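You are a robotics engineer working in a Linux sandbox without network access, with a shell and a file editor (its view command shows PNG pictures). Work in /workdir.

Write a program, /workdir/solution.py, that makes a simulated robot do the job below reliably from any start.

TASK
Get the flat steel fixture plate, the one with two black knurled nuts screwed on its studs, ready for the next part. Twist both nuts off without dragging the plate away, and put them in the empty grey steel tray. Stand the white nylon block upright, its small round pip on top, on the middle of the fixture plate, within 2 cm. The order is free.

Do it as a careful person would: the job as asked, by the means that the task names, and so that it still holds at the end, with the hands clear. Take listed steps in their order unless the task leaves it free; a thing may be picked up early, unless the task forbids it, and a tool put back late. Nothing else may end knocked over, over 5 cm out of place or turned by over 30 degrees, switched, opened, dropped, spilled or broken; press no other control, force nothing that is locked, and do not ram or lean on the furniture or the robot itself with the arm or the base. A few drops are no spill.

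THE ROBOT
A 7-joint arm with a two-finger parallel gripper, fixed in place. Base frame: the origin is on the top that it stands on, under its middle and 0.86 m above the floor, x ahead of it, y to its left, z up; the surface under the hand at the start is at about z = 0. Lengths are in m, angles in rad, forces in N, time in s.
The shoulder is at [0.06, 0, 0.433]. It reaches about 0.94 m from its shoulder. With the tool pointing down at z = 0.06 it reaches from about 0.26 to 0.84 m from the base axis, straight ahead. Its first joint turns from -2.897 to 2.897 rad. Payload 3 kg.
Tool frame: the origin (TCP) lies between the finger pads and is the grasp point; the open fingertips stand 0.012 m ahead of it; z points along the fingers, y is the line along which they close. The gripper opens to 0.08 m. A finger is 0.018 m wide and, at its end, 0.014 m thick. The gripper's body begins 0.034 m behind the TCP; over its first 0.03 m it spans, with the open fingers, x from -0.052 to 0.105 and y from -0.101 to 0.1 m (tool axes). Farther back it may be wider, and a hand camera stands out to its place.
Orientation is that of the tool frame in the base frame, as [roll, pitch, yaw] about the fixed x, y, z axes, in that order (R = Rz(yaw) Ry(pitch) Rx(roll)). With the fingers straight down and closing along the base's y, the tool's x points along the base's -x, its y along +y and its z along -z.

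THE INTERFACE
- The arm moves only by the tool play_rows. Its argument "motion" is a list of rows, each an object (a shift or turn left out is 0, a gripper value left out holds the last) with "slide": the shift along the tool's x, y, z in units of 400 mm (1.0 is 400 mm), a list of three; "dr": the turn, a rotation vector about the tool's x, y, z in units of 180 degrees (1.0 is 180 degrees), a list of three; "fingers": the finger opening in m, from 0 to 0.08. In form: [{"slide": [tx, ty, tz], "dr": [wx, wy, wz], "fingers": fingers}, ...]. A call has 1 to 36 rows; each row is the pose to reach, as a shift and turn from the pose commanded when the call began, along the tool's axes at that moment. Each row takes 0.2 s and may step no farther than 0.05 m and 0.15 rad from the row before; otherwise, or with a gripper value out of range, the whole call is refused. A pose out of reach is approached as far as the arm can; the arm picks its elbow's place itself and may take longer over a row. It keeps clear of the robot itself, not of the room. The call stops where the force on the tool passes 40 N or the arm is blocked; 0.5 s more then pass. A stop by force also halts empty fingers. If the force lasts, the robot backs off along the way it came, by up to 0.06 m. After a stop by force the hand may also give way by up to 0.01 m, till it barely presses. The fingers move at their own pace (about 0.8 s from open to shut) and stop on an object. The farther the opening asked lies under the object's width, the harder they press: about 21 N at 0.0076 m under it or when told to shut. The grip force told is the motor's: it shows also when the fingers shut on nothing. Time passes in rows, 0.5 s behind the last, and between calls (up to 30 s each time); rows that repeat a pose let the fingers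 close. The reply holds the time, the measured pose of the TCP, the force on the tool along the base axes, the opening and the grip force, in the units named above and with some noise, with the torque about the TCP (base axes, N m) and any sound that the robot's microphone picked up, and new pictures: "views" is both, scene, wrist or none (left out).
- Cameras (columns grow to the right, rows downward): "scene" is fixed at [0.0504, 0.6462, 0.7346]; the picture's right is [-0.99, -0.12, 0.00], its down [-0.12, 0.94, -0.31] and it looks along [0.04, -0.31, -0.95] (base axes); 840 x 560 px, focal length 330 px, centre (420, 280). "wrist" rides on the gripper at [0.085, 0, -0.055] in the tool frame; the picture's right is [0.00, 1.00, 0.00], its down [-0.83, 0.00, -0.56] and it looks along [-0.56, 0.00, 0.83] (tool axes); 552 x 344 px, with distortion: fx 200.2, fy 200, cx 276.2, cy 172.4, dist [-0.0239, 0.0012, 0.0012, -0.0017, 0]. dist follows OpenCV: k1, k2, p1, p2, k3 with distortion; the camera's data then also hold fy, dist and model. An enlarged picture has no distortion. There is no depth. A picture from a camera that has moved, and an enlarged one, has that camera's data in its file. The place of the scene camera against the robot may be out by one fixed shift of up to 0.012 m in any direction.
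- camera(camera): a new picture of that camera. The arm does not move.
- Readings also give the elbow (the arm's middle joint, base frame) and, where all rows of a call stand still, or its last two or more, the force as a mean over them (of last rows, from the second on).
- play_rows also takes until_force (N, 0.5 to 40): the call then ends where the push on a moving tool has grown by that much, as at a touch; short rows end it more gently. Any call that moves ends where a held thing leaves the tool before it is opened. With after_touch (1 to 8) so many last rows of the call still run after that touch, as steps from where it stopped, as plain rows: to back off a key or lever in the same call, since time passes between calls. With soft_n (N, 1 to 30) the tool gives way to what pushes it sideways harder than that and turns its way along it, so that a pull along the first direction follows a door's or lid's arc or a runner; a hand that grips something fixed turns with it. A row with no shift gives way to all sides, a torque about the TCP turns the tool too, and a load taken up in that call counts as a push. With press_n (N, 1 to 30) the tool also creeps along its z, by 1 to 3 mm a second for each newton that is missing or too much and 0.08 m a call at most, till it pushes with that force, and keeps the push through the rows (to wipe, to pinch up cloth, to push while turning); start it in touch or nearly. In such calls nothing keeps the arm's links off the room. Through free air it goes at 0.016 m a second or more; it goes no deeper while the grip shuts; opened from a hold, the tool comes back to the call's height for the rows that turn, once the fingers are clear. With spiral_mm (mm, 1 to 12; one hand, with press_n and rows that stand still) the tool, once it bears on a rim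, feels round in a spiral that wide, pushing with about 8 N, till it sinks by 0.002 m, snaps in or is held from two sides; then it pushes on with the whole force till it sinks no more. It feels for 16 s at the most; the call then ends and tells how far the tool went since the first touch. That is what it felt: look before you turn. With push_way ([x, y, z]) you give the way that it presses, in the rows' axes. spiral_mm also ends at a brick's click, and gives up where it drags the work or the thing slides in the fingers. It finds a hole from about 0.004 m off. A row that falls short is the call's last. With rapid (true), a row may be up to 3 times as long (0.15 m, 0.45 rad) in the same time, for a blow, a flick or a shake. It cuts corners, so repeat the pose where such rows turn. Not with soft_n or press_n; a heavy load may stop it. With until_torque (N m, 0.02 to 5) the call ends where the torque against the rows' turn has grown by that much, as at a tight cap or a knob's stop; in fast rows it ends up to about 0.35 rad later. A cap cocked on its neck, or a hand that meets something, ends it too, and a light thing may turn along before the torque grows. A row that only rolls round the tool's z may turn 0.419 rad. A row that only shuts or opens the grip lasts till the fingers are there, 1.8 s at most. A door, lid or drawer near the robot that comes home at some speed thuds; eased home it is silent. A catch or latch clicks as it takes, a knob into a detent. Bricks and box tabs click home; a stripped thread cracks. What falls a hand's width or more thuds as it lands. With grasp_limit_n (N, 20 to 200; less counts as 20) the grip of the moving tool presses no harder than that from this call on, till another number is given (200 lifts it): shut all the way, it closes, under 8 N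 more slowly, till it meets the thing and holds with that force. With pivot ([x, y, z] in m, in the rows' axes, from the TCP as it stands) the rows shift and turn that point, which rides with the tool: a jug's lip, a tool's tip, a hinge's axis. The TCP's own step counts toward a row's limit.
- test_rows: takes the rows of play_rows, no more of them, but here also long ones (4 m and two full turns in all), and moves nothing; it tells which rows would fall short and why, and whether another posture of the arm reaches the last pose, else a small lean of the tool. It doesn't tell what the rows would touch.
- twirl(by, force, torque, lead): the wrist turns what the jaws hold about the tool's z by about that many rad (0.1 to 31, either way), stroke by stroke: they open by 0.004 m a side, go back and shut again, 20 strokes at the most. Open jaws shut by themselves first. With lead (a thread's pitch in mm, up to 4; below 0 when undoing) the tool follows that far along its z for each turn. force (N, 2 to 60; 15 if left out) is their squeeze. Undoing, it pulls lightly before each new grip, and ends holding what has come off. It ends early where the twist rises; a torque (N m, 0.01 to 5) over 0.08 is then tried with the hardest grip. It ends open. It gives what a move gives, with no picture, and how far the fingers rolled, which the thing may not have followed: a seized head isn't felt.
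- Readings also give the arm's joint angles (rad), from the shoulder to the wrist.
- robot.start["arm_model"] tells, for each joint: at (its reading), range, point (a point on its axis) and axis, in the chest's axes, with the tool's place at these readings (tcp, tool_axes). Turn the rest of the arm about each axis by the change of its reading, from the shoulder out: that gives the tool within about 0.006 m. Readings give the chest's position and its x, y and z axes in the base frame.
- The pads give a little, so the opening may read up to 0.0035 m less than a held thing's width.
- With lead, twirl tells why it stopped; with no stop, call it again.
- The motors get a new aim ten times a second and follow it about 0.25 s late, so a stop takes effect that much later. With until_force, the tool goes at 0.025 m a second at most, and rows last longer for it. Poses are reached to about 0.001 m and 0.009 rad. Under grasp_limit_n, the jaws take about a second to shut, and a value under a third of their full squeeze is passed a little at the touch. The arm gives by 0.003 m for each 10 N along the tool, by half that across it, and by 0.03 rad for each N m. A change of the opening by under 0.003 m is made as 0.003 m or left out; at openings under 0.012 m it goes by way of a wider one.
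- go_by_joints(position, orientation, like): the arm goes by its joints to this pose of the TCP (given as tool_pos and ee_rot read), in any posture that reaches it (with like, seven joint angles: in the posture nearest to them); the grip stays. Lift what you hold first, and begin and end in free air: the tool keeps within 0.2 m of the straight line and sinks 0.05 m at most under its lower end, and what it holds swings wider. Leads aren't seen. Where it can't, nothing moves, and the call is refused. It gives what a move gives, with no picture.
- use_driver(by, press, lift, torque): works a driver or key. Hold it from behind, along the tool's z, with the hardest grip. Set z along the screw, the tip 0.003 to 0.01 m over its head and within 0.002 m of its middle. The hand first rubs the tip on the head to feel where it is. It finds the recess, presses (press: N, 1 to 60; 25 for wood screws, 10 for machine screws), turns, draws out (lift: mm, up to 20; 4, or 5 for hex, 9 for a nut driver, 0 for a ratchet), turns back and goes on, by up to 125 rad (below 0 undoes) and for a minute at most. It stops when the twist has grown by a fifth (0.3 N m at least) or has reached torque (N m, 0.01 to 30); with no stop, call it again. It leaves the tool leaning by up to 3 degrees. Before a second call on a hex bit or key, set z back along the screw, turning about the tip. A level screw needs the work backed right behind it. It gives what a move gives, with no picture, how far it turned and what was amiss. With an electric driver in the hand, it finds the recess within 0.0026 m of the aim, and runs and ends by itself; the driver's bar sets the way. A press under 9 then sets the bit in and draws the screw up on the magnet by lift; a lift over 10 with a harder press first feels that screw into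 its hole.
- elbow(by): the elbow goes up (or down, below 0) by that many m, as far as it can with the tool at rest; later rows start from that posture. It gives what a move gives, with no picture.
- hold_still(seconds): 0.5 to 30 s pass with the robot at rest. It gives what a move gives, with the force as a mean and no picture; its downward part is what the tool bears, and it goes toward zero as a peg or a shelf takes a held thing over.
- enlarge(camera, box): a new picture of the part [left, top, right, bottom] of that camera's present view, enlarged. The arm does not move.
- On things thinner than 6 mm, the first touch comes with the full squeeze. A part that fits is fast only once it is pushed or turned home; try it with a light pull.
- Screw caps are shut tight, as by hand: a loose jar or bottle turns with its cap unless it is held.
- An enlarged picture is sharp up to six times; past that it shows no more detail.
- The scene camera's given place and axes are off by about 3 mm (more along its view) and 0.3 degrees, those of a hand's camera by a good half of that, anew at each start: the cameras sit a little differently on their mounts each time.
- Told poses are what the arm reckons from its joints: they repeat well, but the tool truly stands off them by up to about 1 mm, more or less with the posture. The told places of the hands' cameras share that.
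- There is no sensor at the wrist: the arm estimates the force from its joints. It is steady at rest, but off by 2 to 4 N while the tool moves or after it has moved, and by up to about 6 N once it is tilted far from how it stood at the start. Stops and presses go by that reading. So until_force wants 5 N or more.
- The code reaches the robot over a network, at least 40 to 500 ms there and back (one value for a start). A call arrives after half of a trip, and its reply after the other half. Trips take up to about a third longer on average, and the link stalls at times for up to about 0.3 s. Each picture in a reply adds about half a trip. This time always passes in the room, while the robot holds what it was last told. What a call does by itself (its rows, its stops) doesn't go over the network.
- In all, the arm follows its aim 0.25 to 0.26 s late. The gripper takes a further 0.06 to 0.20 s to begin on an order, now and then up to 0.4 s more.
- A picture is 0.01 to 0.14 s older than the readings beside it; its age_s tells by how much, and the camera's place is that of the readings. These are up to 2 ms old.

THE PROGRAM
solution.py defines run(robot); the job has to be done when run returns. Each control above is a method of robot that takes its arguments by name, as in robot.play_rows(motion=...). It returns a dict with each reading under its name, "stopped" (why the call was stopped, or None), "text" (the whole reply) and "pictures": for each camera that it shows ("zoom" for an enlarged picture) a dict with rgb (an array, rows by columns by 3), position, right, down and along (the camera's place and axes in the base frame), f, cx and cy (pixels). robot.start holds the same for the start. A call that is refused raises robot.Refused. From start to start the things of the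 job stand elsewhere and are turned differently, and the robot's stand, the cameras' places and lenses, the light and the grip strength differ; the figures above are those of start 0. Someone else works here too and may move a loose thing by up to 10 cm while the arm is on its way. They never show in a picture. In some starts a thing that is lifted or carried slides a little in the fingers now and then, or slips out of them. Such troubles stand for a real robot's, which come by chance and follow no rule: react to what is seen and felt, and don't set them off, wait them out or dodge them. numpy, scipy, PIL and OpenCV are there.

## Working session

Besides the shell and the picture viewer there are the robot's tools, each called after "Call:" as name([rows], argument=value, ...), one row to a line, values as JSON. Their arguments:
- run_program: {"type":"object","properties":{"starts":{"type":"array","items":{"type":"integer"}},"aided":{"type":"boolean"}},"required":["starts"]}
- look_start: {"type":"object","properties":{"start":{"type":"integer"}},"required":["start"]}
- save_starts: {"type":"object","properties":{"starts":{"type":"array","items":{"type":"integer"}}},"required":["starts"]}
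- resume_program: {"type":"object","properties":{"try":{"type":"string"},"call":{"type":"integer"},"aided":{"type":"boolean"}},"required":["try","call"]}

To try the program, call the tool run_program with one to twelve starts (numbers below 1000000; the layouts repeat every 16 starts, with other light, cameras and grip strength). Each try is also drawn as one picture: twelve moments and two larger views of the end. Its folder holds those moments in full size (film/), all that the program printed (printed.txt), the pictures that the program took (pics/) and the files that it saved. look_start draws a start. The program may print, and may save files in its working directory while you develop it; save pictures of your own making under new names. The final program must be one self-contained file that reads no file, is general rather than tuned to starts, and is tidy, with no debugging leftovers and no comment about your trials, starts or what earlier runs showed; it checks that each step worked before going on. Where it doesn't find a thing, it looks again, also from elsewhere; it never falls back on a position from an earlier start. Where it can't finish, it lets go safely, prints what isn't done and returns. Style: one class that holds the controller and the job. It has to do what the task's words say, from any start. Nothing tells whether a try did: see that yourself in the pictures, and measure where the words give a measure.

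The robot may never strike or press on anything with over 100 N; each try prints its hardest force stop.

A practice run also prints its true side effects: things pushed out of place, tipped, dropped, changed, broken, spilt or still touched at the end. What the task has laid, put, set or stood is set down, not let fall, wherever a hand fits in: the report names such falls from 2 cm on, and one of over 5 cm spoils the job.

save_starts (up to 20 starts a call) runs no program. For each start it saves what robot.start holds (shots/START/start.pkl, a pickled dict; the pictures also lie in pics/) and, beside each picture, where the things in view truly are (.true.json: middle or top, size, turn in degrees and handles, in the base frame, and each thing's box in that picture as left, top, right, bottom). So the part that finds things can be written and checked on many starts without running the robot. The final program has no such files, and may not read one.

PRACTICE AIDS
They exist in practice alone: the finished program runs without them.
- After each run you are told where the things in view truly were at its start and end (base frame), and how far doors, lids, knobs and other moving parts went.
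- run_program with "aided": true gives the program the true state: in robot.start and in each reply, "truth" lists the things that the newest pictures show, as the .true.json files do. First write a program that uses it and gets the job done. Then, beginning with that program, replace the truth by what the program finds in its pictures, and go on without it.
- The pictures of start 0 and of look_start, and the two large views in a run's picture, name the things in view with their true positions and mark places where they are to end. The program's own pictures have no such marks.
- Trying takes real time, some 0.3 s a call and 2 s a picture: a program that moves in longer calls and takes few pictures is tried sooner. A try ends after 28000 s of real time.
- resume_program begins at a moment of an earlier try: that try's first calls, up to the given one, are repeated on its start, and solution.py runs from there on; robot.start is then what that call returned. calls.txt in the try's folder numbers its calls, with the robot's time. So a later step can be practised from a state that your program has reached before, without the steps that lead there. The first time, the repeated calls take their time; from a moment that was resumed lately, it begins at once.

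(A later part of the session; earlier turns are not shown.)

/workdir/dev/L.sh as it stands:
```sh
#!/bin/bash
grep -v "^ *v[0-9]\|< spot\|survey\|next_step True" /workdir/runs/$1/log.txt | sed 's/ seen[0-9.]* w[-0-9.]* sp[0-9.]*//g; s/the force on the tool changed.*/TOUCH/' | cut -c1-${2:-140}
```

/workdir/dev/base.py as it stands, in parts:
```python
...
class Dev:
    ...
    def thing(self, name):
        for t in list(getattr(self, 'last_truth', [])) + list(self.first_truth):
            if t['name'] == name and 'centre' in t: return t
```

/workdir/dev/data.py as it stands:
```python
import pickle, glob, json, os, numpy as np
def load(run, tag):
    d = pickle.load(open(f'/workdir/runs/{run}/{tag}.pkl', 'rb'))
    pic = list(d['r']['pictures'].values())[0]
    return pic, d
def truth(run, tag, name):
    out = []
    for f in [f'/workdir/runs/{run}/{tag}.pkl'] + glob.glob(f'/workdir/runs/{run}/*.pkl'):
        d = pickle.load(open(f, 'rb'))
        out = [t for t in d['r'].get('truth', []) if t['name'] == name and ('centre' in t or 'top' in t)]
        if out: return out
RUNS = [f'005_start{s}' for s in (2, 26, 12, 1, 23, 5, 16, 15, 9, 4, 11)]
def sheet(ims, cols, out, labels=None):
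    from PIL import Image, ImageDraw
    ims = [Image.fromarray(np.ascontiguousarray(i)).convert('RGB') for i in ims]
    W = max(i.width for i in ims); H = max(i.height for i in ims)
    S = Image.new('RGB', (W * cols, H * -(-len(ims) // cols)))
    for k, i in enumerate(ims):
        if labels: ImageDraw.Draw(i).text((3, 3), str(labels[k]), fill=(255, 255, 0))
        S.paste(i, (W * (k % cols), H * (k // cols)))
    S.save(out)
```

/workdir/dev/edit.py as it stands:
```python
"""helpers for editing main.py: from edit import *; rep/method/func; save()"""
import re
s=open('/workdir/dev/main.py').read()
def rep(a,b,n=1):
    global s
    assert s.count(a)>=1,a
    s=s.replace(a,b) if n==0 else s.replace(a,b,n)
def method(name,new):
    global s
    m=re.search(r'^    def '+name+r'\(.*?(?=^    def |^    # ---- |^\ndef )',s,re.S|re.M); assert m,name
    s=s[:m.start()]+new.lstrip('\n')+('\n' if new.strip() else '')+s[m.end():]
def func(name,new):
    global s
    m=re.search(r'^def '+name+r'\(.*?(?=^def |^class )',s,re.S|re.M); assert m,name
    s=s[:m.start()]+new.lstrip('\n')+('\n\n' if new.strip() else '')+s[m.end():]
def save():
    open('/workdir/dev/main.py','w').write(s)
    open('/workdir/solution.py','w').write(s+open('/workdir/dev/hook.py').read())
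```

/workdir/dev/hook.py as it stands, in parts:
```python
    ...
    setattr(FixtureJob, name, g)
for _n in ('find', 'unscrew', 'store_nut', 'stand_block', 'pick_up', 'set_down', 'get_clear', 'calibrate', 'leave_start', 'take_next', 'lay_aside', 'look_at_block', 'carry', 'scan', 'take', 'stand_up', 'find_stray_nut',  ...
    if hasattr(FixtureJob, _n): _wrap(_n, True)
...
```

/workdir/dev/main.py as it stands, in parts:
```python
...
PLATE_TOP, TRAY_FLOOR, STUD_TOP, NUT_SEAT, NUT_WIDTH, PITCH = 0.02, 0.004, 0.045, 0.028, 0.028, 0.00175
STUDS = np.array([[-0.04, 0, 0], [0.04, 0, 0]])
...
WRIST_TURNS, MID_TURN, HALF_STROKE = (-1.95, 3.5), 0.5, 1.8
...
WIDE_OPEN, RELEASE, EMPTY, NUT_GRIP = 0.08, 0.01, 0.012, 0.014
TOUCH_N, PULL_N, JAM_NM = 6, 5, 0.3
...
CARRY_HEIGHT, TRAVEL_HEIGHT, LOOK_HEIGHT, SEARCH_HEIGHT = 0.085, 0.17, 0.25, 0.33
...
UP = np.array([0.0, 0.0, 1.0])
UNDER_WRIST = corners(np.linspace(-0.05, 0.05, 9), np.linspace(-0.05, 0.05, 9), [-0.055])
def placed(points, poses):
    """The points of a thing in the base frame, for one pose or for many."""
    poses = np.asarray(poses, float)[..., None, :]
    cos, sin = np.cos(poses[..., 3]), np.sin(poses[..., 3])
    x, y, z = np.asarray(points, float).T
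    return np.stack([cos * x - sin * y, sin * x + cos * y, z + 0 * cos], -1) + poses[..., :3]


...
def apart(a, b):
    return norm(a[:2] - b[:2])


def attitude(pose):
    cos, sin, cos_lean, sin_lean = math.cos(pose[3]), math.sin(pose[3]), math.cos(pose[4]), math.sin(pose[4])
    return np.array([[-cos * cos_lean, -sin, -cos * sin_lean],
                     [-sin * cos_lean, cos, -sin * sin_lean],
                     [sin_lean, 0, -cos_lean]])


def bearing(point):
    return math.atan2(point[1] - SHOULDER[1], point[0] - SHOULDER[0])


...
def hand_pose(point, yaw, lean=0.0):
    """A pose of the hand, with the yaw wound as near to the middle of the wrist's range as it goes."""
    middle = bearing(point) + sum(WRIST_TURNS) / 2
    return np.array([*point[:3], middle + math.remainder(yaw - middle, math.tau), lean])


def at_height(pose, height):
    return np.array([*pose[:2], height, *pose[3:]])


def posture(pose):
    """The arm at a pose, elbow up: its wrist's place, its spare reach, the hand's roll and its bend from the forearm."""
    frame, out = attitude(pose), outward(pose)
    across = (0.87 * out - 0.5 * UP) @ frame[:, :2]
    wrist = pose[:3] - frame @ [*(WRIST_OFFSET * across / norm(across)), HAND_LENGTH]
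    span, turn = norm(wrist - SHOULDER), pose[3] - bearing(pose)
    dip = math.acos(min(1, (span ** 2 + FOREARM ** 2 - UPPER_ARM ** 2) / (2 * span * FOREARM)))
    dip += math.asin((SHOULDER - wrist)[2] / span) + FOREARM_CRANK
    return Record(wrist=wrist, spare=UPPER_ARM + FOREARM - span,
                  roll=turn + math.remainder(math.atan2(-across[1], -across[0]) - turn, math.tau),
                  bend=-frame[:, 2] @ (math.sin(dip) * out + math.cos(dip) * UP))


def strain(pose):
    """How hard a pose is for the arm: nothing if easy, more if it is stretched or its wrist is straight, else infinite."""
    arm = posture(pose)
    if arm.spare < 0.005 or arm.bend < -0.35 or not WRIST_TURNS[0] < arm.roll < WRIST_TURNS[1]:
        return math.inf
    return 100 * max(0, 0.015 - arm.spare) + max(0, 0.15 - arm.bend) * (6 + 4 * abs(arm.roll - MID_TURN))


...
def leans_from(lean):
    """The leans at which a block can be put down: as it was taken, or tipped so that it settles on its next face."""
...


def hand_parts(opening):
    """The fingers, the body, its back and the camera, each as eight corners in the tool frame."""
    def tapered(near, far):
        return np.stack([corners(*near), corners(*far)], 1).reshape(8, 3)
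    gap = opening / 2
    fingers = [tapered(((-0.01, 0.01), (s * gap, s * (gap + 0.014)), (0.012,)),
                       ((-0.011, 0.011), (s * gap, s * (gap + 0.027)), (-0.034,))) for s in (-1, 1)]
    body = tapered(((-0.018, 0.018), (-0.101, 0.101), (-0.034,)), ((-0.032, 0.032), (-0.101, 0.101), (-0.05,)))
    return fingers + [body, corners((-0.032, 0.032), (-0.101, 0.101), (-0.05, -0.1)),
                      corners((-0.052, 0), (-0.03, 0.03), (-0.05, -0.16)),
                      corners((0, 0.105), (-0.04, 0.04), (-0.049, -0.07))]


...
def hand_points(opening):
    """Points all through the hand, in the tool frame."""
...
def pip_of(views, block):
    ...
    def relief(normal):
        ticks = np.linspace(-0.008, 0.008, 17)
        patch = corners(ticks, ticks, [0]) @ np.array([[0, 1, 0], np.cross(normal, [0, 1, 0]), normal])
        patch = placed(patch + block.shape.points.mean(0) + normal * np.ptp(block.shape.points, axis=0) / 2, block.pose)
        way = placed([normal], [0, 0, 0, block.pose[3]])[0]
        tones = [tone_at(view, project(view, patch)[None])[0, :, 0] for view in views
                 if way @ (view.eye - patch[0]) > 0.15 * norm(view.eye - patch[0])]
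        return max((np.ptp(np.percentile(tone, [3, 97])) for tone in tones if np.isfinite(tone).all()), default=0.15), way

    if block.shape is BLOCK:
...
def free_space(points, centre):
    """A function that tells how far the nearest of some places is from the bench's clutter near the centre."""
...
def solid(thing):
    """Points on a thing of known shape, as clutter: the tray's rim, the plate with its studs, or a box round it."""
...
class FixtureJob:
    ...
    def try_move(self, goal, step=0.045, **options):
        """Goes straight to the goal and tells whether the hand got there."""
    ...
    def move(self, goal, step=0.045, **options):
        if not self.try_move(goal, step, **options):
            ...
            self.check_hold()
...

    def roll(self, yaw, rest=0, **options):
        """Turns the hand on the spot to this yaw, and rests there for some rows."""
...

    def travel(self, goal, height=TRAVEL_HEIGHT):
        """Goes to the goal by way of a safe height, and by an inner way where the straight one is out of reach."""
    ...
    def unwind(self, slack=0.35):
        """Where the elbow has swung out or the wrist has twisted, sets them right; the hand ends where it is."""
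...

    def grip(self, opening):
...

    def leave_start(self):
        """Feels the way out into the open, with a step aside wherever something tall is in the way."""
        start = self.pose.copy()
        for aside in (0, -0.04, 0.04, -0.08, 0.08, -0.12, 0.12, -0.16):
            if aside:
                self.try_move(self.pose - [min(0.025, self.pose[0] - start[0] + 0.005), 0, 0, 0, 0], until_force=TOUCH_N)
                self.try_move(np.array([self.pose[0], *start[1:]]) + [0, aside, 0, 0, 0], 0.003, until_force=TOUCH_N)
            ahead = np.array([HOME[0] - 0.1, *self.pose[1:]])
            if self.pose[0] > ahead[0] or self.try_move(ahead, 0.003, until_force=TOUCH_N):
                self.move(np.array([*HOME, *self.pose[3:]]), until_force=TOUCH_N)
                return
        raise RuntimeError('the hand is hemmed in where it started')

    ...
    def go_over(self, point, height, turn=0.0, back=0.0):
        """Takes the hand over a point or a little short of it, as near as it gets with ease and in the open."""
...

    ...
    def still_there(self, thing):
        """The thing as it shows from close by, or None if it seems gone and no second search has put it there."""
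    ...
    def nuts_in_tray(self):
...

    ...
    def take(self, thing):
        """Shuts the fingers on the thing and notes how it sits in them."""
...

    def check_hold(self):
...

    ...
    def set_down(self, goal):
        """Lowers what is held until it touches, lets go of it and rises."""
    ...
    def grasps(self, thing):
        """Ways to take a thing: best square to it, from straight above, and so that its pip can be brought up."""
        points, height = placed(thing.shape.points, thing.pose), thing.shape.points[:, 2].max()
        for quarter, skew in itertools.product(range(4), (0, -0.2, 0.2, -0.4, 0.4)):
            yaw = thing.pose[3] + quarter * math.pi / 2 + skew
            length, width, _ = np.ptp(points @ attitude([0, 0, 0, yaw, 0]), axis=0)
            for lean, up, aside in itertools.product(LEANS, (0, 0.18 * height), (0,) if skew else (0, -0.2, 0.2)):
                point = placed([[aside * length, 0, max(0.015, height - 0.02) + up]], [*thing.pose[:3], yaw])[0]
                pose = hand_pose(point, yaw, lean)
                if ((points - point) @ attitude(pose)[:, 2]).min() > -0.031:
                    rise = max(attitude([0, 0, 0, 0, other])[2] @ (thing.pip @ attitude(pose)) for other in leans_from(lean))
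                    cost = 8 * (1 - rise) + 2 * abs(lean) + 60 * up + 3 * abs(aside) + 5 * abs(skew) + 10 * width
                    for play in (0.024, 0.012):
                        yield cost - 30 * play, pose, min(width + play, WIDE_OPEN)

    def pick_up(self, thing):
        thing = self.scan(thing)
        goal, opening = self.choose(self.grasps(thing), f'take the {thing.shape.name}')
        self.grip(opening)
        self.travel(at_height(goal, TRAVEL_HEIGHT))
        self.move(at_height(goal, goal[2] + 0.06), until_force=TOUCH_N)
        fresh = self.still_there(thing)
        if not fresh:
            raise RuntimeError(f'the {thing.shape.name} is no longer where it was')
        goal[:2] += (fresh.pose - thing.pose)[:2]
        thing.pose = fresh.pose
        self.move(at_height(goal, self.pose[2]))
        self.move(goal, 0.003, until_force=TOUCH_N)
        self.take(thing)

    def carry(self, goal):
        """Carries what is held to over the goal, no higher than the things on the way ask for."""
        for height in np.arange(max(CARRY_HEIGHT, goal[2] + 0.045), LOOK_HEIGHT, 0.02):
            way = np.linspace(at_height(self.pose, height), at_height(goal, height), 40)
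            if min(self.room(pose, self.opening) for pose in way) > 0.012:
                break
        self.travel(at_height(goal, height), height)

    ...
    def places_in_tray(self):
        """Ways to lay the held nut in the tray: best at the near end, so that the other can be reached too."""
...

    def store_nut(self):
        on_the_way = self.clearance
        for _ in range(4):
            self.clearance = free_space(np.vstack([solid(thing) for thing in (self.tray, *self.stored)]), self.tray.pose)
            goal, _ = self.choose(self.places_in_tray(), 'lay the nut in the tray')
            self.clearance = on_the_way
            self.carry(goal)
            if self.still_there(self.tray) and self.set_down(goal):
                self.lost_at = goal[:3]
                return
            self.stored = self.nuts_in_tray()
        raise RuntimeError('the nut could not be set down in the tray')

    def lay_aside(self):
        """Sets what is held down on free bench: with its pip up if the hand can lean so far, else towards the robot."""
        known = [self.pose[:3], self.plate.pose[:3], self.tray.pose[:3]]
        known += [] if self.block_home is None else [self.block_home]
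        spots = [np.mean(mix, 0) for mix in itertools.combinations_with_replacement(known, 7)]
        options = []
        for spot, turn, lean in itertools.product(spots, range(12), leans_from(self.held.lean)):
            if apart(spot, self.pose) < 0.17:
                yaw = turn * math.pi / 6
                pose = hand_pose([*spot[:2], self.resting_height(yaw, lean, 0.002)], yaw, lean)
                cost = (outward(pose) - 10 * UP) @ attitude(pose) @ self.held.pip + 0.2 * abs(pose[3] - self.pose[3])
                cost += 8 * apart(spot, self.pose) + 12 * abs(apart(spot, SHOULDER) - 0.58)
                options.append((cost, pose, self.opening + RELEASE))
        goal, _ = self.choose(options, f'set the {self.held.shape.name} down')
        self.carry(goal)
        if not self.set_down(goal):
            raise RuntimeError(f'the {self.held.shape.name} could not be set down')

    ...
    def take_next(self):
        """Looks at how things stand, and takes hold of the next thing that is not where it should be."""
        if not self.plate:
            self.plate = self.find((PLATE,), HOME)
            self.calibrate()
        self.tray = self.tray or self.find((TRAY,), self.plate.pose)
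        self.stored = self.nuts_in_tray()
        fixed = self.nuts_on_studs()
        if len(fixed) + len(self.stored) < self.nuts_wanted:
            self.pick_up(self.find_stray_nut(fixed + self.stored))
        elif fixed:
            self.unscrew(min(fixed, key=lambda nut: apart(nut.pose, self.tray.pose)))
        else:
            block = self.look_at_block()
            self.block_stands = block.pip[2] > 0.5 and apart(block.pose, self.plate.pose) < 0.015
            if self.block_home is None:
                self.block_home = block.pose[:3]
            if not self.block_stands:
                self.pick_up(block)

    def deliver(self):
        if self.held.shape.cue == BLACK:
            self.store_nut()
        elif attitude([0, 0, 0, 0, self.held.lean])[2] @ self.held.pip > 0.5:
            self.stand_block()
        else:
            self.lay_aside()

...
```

```bash
cd /workdir; for r in 257 262 263; do echo == $r; bash dev/L.sh 018_start$r 130 | sed -n '/TOPPLE/,$p' | grep -v "> take\|> find\|> scan\|> look\|unwind\|get_clear\|> carry" | head -22; done; grep -A22 "TOPPLE" runs/018_start263/log.txt | grep " v[0-9]"
```

```text
== 257
TOPPLE [-1, 0, 0]
  < find BLOCK_ON_SIDE[0.2872, 0.5191, 0.0, 0.6318] s0.70/0.52
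 < look_at_block BLOCK_ON_SIDE[0.288, 0.5193, 0.0, 0.6318] s0.79/0.68 pip[0.8, 0.6, 0.0]
 > pick_up [BLOCK_ON_SIDE[0.288, 0.5193, 0.0, 0.6318] s0.79/0.68 pip[0.8, 0.6, 0.0]] t 116.8
  < scan BLOCK_ON_SIDE[0.288, 0.5193, 0.0, 0.6318] pip[0.8, 0.6, 0.0]
  < choose [[0.288, 0.5193, 0.0204, 3.7734, -0.3]; 0.0740]
  < still_there BLOCK_ON_SIDE[0.288, 0.519, 0.0, 0.6318] s0.79/0.66
> lay_aside [] t 154.5
 < choose [[0.3027, 0.5249, 0.0287, 2.0944, 0.995]; 0.0601]
 > set_down [[0.3027, 0.5249, 0.0287, 2.0944, 0.995]] t 160.5
    STOP 167.9 [0.3033, 0.5254, 0.0263, 2.0953, 0.997] w 0.0501 F [-0.4, 1.4, 0.7] stopped in row 33: TOUCH
 < set_down True
  < find BLOCK[0.2985, 0.5297, 0.0, 0.5236] s0.69/0.55
 < look_at_block BLOCK[0.2991, 0.5302, 0.0, 0.5236] s0.79/0.66
 > pick_up [BLOCK[0.2991, 0.5302, 0.0, 0.5236] s0.79/0.66] t 191.6
  < scan BLOCK[0.2991, 0.5301, 0.0, 0.5236]
  < choose [[0.2991, 0.5301, 0.024, 0.5236, 0.0]; 0.0540]
  < still_there BLOCK[0.2994, 0.5306, 0.0, 0.5236] s0.78/0.73
> set_down [[0.3005, 0.5305, 0.0243, 0.5206, -0.002]] t 224.9
   STOP 226.5 [0.3008, 0.531, 0.0242, 0.5206, -0.002] w 0.03 F [-0.9, -0.2, 1.2] stopped in row 3: TOUCH
< set_down True
== 262
TOPPLE [-1, 0, 0]
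  < find BLOCK_ON_SIDE[0.3464, 0.6174, 0.0, 1.5708] s0.78/0.68
 < look_at_block BLOCK_ON_SIDE[0.346, 0.617, 0.0, 1.5708] s0.80/0.71 pip[0.0, 1.0, 0.0]
 > pick_up [BLOCK_ON_SIDE[0.346, 0.617, 0.0, 1.5708] s0.80/0.71 pip[0.0, 1.0, 0.0]] t 89.4
  < scan BLOCK_ON_SIDE[0.3463, 0.6174, 0.0, 1.5708] pip[0.0, 1.0, 0.0]
  < choose [[0.3463, 0.6174, 0.015, 1.5708, 0.0]; 0.0740]
  < still_there BLOCK_ON_SIDE[0.3458, 0.6174, 0.0, 1.587] s0.79/0.68
> lay_aside [] t 118.6
 < choose [[0.3275, 0.5236, 0.0171, 4.1888, -0.005]; 0.0602]
 > set_down [[0.3275, 0.5236, 0.0171, 4.1888, -0.005]] t 125.0
    STOP 133.9 [0.3278, 0.5231, 0.015, 4.1856, -0.004] w 0.05 F [-0.4, 0.3, 1.8] stopped in row 19: TOUCH
 < set_down True
  < find BLOCK_ON_SIDE[0.3278, 0.5238, 0.0, 1.0472] s0.74/0.60
 < look_at_block BLOCK_ON_SIDE[0.3278, 0.5237, 0.0, 1.0472] s0.79/0.65 pip[-0.5, -0.9, 0.0]
 > pick_up [BLOCK_ON_SIDE[0.3278, 0.5237, 0.0, 1.0472] s0.79/0.65 pip[-0.5, -0.9, 0.0]] t 160.1
  < scan BLOCK_ON_SIDE[0.328, 0.5237, 0.0, 1.0472] pip[-0.5, -0.9, 0.0]
  < choose [[0.328, 0.5237, 0.0204, 1.0472, -0.3]; 0.0740]
  < still_there BLOCK_ON_SIDE[0.3278, 0.5242, 0.0, 1.0472] s0.77/0.67
> lay_aside [] t 189.1
 < choose [[0.3275, 0.5236, 0.0279, 2.0944, 0.997]; 0.0600]
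 > set_down [[0.3275, 0.5236, 0.0279, 2.0944, 0.997]] t 193.8
    STOP 200.9 [0.3279, 0.524, 0.0255, 2.0919, 0.993] w 0.05 F [-3.1, 1.2, 2.0] stopped in row 32: TOUCH
== 263
TOPPLE [0, 1, 0]
  < find BLOCK_ON_SIDE[0.5479, 0.7092, 0.0, 0.1982] s0.74/0.48
 < look_at_block BLOCK_ON_SIDE[0.5481, 0.7097, 0.0, 0.2169] s0.82/0.70 pip[1.0, 0.2, 0.0]
 > pick_up [BLOCK_ON_SIDE[0.5481, 0.7097, 0.0, 0.2169] s0.82/0.70 pip[1.0, 0.2, 0.0]] t 115.5
  < scan BLOCK_ON_SIDE[0.5481, 0.7097, 0.0, 0.2169] pip[1.0, 0.2, 0.0]
 ! pick_up RuntimeError('there is no room to take the nylon block')
! take_next RuntimeError('there is no room to take the nylon block')
  < find BLOCK_ON_SIDE[0.5479, 0.7094, 0.0, 0.1982] s0.75/0.49
 < look_at_block BLOCK_ON_SIDE[0.548, 0.7094, 0.0, 0.2094] s0.82/0.69 pip[1.0, 0.2, 0.0]
 > pick_up [BLOCK_ON_SIDE[0.548, 0.7094, 0.0, 0.2094] s0.82/0.69 pip[1.0, 0.2, 0.0]] t 149.7
  < scan BLOCK_ON_SIDE[0.5478, 0.7094, 0.0, 0.2094] pip[1.0, 0.2, 0.0]
 ! pick_up RuntimeError('there is no room to take the nylon block')
! take_next RuntimeError('there is no room to take the nylon block')
  < find BLOCK_ON_SIDE[0.5477, 0.7093, 0.0, 0.1982] s0.74/0.48
 < look_at_block BLOCK_ON_SIDE[0.548, 0.7095, 0.0, 0.2094] s0.82/0.70 pip[1.0, 0.2, 0.0]
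 > pick_up [BLOCK_ON_SIDE[0.548, 0.7095, 0.0, 0.2094] s0.82/0.70 pip[1.0, 0.2, 0.0]] t 183.3
  < scan BLOCK_ON_SIDE[0.548, 0.7095, 0.0, 0.2094] pip[1.0, 0.2, 0.0]
 ! pick_up RuntimeError('there is no room to take the nylon block')
! take_next RuntimeError('there is no room to take the nylon block')
  < find BLOCK_ON_SIDE[0.5479, 0.7088, 0.0, 0.1982] s0.74/0.48
 < look_at_block BLOCK_ON_SIDE[0.548, 0.7097, 0.0, 0.2169] s0.82/0.71 pip[1.0, 0.2, 0.0]
 > pick_up [BLOCK_ON_SIDE[0.548, 0.7097, 0.0, 0.2169] s0.82/0.71 pip[1.0, 0.2, 0.0]] t 217.9
     v17 [0.4349, 0.4384, 0.33, 0.8626, -0.003]
     v18 [0.4349, 0.4384, 0.33, 0.8626, -0.003]
     v19 [0.4597, 0.6577, 0.2011, -0.3386, 0.003]
     v20 [0.5217, 0.6122, 0.1999, 1.7736, -0.005]
     v21 [0.5044, 0.6279, 0.1999, 3.8696, -0.005]
```

```bash
cd /workdir/dev; python3 show.py 018_start263 18 19 20 21 22 24; cat t9.py
```

```text
import sys,math,time,pickle,numpy as np
import main as m
from show import *
np.set_printoptions(precision=3,suppress=True)
def job_for(run,vs,shape,pose,pip=m.UP,plate=(.438,.438),tray=(.615,.615)):
    job=m.FixtureJob.__new__(m.FixtureJob); job.held=None; job.blocked=[]
    job.plate=m.Record(shape=m.PLATE,pose=np.array([*plate,0,.785])); job.tray=m.Record(shape=m.TRAY,pose=np.array([*tray,0,.785]))
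    pts=m.surface_points([getview(run,n) for n in vs]); pose=np.array(pose)
    local=m.placed(pts-pose[:3],[0,0,0,-pose[3]]); pts=pts[np.any(np.abs(local[:,:2])>shape.points[:,:2].max(0)+.013,1)]
    job.clearance=m.free_space(np.vstack([pts,m.solid(job.plate),m.solid(job.tray)]),pose)
    t=time.time(); th=m.Record(shape=shape,pose=pose,pip=np.array(pip,float))
    ps=lambda g:(lambda a:f'spare {a.spare:.3f} roll {a.roll:.2f} bend {a.bend:.2f}')(m.posture(g))
    g,o=job.choose(job.grasps(th),'x'); print(run,g,round(o,3),'skew',round(math.remainder(g[3]-pose[3],math.pi/2),2),'room',round(job.room(g,o),4),ps(g),round(time.time()-t,1),'s')
    if th.pip[2]<.5:
        job.pose=g; job.rotation=m.attitude(g); job.opening=.03; job.grip=lambda w:None; job.take(th); job.block_home=np.array([.3,.6,0])
        job.carry=lambda goal: print('  aside',goal,'pip',m.attitude(goal)@job.held.pip,ps(goal)); job.set_down=lambda g:True; job.lay_aside()
if __name__=='__main__':
  for run in ('013_start212','013_start223'):
    for t in pickle.load(open(f'/workdir/runs/{run}/fits.pkl','rb'))[1][:60]:
        if abs(t[1][4])>.1 or t[1][2]<.045: a=m.posture(t[1]); print(t[1],np.round(t[4][2:],2),f'spare {a.spare:.3f} roll {a.roll:.2f} bend {a.bend:.2f}')
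  job_for('013_start213',range(27,32),m.BLOCK,[0.4404, 0.7216, 0.0, 0.798])
  job_for('013_start219',range(94,99),m.BLOCK_ON_SIDE,[0.4372, 0.4394, 0.02, 0.7875],[.707,.707,0])
  job_for('013_start219',range(94,99),m.BLOCK_ON_SIDE,[0.4372, 0.4394, 0.02, 0.7875],[-.707,-.707,0])
  F=[f for f in fits('013_start219') if f[0]==list(range(59,64))]; p=F[0][2]
  for s in (1,-1): job_for('013_start219',range(59,64),m.BLOCK_ON_SIDE,p,s*np.array([math.cos(p[3]),math.sin(p[3]),0]))
```

View /workdir/view/a.png

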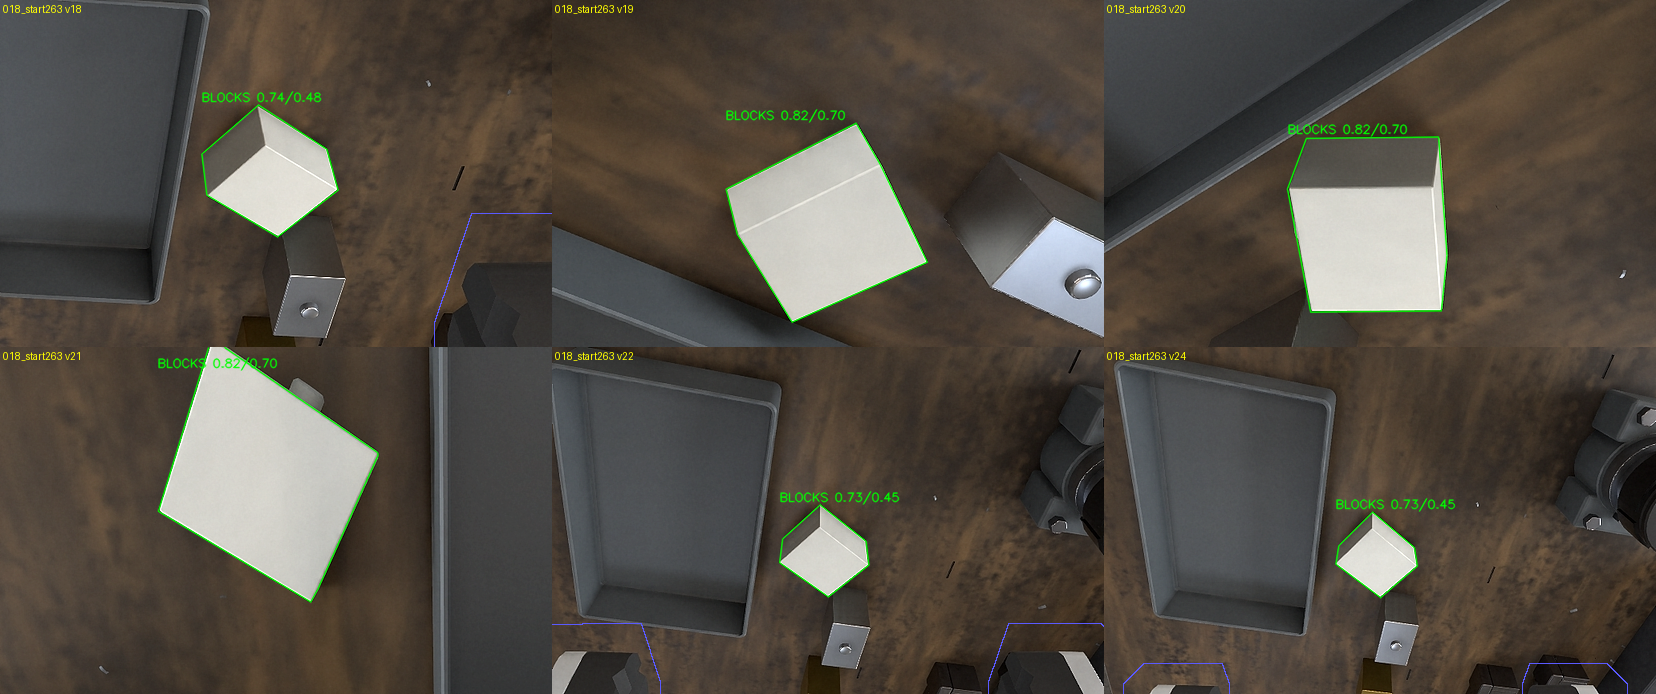

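```bash
cd /workdir/dev; cp main.py main_017.py; python3 - <<'E'
from edit import *
method('room','''
    def room(self, pose, opening, clearance):
        """The gap between the clutter and the hand, the wrist and what is held; none if they meet the bench."""
        points = np.vstack([hand_points(round(opening, 3))] + ([self.held.points] if self.held else []))
        points = np.vstack([pose[:3] + points @ attitude(pose).T, posture(pose).wrist + UNDER_WRIST])
        return clearance(points) if points[:, 2].min() > 0.001 else 0
''')
method('choose','''
    def choose(self, options, clearance, task):
        """Of (cost, pose, opening) options, the best one that is in reach and leaves room round the hand."""
        best = (math.inf, None, None)
        for cost, pose, opening in sorted(options, key=lambda option: option[0]):
            if cost < best[0]:
                cost += strain(pose) + strain(at_height(pose, TRAVEL_HEIGHT))
                cost += 3 * sum(apart(pose, aim) < 0.02 and norm((pose - aim)[3:]) < 0.15 for aim in self.blocked)
            if cost < best[0]:
                room = self.room(pose, opening, clearance)
                cost += 200 * max(0, 0.01 - room)
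                if room > 0.001 and cost < best[0]:
                    best = (cost, pose, opening)
        if best[1] is None:
            raise RuntimeError(f'there is no room to {task}')
        return best[1:]
''')
rep("self.choose(self.grasps(thing), f'take","self.choose(self.grasps(thing), self.clearance, f'take")
rep("self.room(pose, self.opening) for pose in way","self.room(pose, self.opening, self.clearance) for pose in way")
rep("self.choose(options, f'set the","self.choose(options, self.clearance, f'set the")
method('store_nut','''
    def store_nut(self):
        for _ in range(4):
            clearance = free_space(np.vstack([solid(thing) for thing in (self.tray, *self.stored)]), self.tray.pose)
            goal, _ = self.choose(self.places_in_tray(), clearance, 'lay the nut in the tray')
            self.carry(goal)
            if self.still_there(self.tray) and self.set_down(goal):
                self.lost_at = goal[:3]
                return
            self.stored = self.nuts_in_tray()
        raise RuntimeError('the nut could not be set down in the tray')
''')
method('unscrew','''
    def reach_for_nut(self, nut):
        """Brings the open fingers round a nut that is on its stud."""
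        if posture(hand_pose(nut.pose, 0)).bend < 0.15:
            self.go_over(nut.pose, TRAVEL_HEIGHT, MID_TURN)
            self.unwind(0)
        self.grip(NUT_WIDTH + 0.024)
        self.travel(hand_pose(nut.pose[:3] + (NUT_GRIP + 0.045) * UP, self.pose[3]))
        plate = self.still_there(self.plate)
        if not plate:
            raise RuntimeError('the plate is no longer where it was')
        nut.pose[:2] = placed([nut.stud], plate.pose)[0, :2]
        self.move(hand_pose(nut.pose[:3] + NUT_GRIP * UP, self.pose[3]), 0.003, until_force=TOUCH_N)

    def unscrew(self, nut):
        """Twists a nut off. The first stroke holds the plate down; the others pull lightly, to feel it come free."""
        first, last = (bearing(nut.pose) + MID_TURN + turn for turn in (-HALF_STROKE, HALF_STROKE))
        push = dict(press_n=2 * PULL_N)
        for _ in range(24):
            start = np.array([*nut.pose[:3] + NUT_GRIP * UP, first, 0])
            self.roll(first)
            self.move(start)
            self.take(nut)
            self.roll(last, rest=3, **push)
            if self.reply['stopped']:
                self.check_hold()
                self.roll(self.pose[3] - 0.3, rest=3, **push)
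            if self.pose[2] > start[2] + 0.007:
                if self.try_move(at_height(self.pose, self.pose[2] + 0.015), 0.002, until_force=TOUCH_N):
                    return
                self.check_hold()
            nut.pose[2] += PITCH * (self.pose[3] - first) / math.tau
            push = dict(press_n=PULL_N, push_way=[0, 0, -1], until_torque=JAM_NM)
            self.held = None
            self.grip(self.opening + RELEASE)
        raise RuntimeError('the nut still holds on its stud')

    def lead_away(self, nut):
        """Starts a freed nut on its way to the tray: beside the other stud, if that is in the way, not over it."""
        self.clearance = free_space(np.vstack([solid(self.plate), solid(self.tray)]), self.pose)
        self.roll(bearing(nut.pose) + MID_TURN)
        other, beside = placed([-nut.stud, -nut.stud + 0.7 * np.cross(nut.stud, UP)], self.plate.pose)
        if apart(other, self.tray.pose) < apart(nut.pose, self.tray.pose):
            self.carry(hand_pose(beside, self.pose[3]))
''')
rep('''            self.unscrew(min(fixed, key=lambda nut: apart(nut.pose, self.tray.pose)))
''','''            nut = min(fixed, key=lambda nut: apart(nut.pose, self.tray.pose))
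            self.reach_for_nut(nut)
            self.unscrew(nut)
            self.lead_away(nut)
''')
save()
E
python3 - <<'E'
import sys; sys.path.insert(0,'/workdir/dev')
from main import *
for yaw in (0.785,0.785+np.pi):
    for s in STUDS:
        print(placed([s,-s,-s+0.7*np.cross(s,UP)],[.4,.4,0,yaw]).round(3).tolist())
for r in (.38,.42,.46,.5,.53,.57,.61):
    print(r, round(posture(hand_pose(np.array([r,0,.028,0]),0)).bend,2))
E
awk 'length>120{print FILENAME": "FNR": "length}' main.py
```

```text
[[0.372, 0.372, 0.0], [0.428, 0.428, 0.0], [0.409, 0.448, 0.0]]
[[0.428, 0.428, 0.0], [0.372, 0.372, 0.0], [0.391, 0.352, 0.0]]
[[0.428, 0.428, 0.0], [0.372, 0.372, 0.0], [0.391, 0.352, 0.0]]
[[0.372, 0.372, 0.0], [0.428, 0.428, 0.0], [0.409, 0.448, 0.0]]
0.38 -0.29
0.42 -0.18
0.46 -0.09
0.5 0.0
0.53 0.07
0.57 0.16
0.61 0.25
main.py: 100: 121
main.py: 113: 123
main.py: 260: 122
main.py: 441: 121
main.py: 671: 125
```

```bash
cd /workdir/dev; for n in 100 113 260 441 671; do sed -n ${n}p main.py; done; python3 - <<'E'
from edit import *
rep('"""The arm at a pose, elbow up: its wrist\'s place, its spare reach, the hand\'s roll and its bend from the forearm."""','"""The arm at a pose, elbow up: its wrist\'s place, its spare reach, and the hand\'s roll and bend at the wrist."""')
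rep('"""How hard a pose is for the arm: nothing if easy, more if it is stretched or its wrist is straight, else infinite."""','"""How hard a pose is for the arm: more as it stretches or its wrist straightens, infinite if out of reach."""')
rep('''        return max((np.ptp(np.percentile(tone, [3, 97])) for tone in tones if np.isfinite(tone).all()), default=0.15), way
''','''        ranges = [np.ptp(np.percentile(tone, [3, 97])) for tone in tones if np.isfinite(tone).all()]
        return max(ranges, default=0.15), way
''')
rep('''                self.try_move(self.pose - [min(0.025, self.pose[0] - start[0] + 0.005), 0, 0, 0, 0], until_force=TOUCH_N)
''','''                back = min(0.025, self.pose[0] - start[0] + 0.005)
                self.try_move(self.pose - [back, 0, 0, 0, 0], until_force=TOUCH_N)
''')
rep('''                    rise = max(attitude([0, 0, 0, 0, other])[2] @ (thing.pip @ attitude(pose)) for other in leans_from(lean))
''','''                    rise = max(uprightness(thing.pip @ attitude(pose), other) for other in leans_from(lean))
''')
rep("elif attitude([0, 0, 0, 0, self.held.lean])[2] @ self.held.pip > 0.5:","elif uprightness(self.held.pip, self.held.lean) > 0.5:")
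rep('''def hand_parts(opening):''','''def uprightness(direction, lean):
    """How far a direction in the tool frame points up when the hand leans so."""
    return attitude([0, 0, 0, 0, lean])[2] @ direction


def hand_parts(opening):''')
save()
E
sed -i "s/'survey', 'unwind')/'survey', 'reach_for_nut', 'lead_away')/" hook.py; cat main.py hook.py > ../solution.py; awk 'length>120{print FILENAME": "FNR": "length}' main.py; python3 -c "import main"; wc -l main.py
```

```text
    """The arm at a pose, elbow up: its wrist's place, its spare reach, the hand's roll and its bend from the forearm."""
    """How hard a pose is for the arm: nothing if easy, more if it is stretched or its wrist is straight, else infinite."""
        return max((np.ptp(np.percentile(tone, [3, 97])) for tone in tones if np.isfinite(tone).all()), default=0.15), way
                self.try_move(self.pose - [min(0.025, self.pose[0] - start[0] + 0.005), 0, 0, 0, 0], until_force=TOUCH_N)
                    rise = max(attitude([0, 0, 0, 0, other])[2] @ (thing.pip @ attitude(pose)) for other in leans_from(lean))
884 main.py
```

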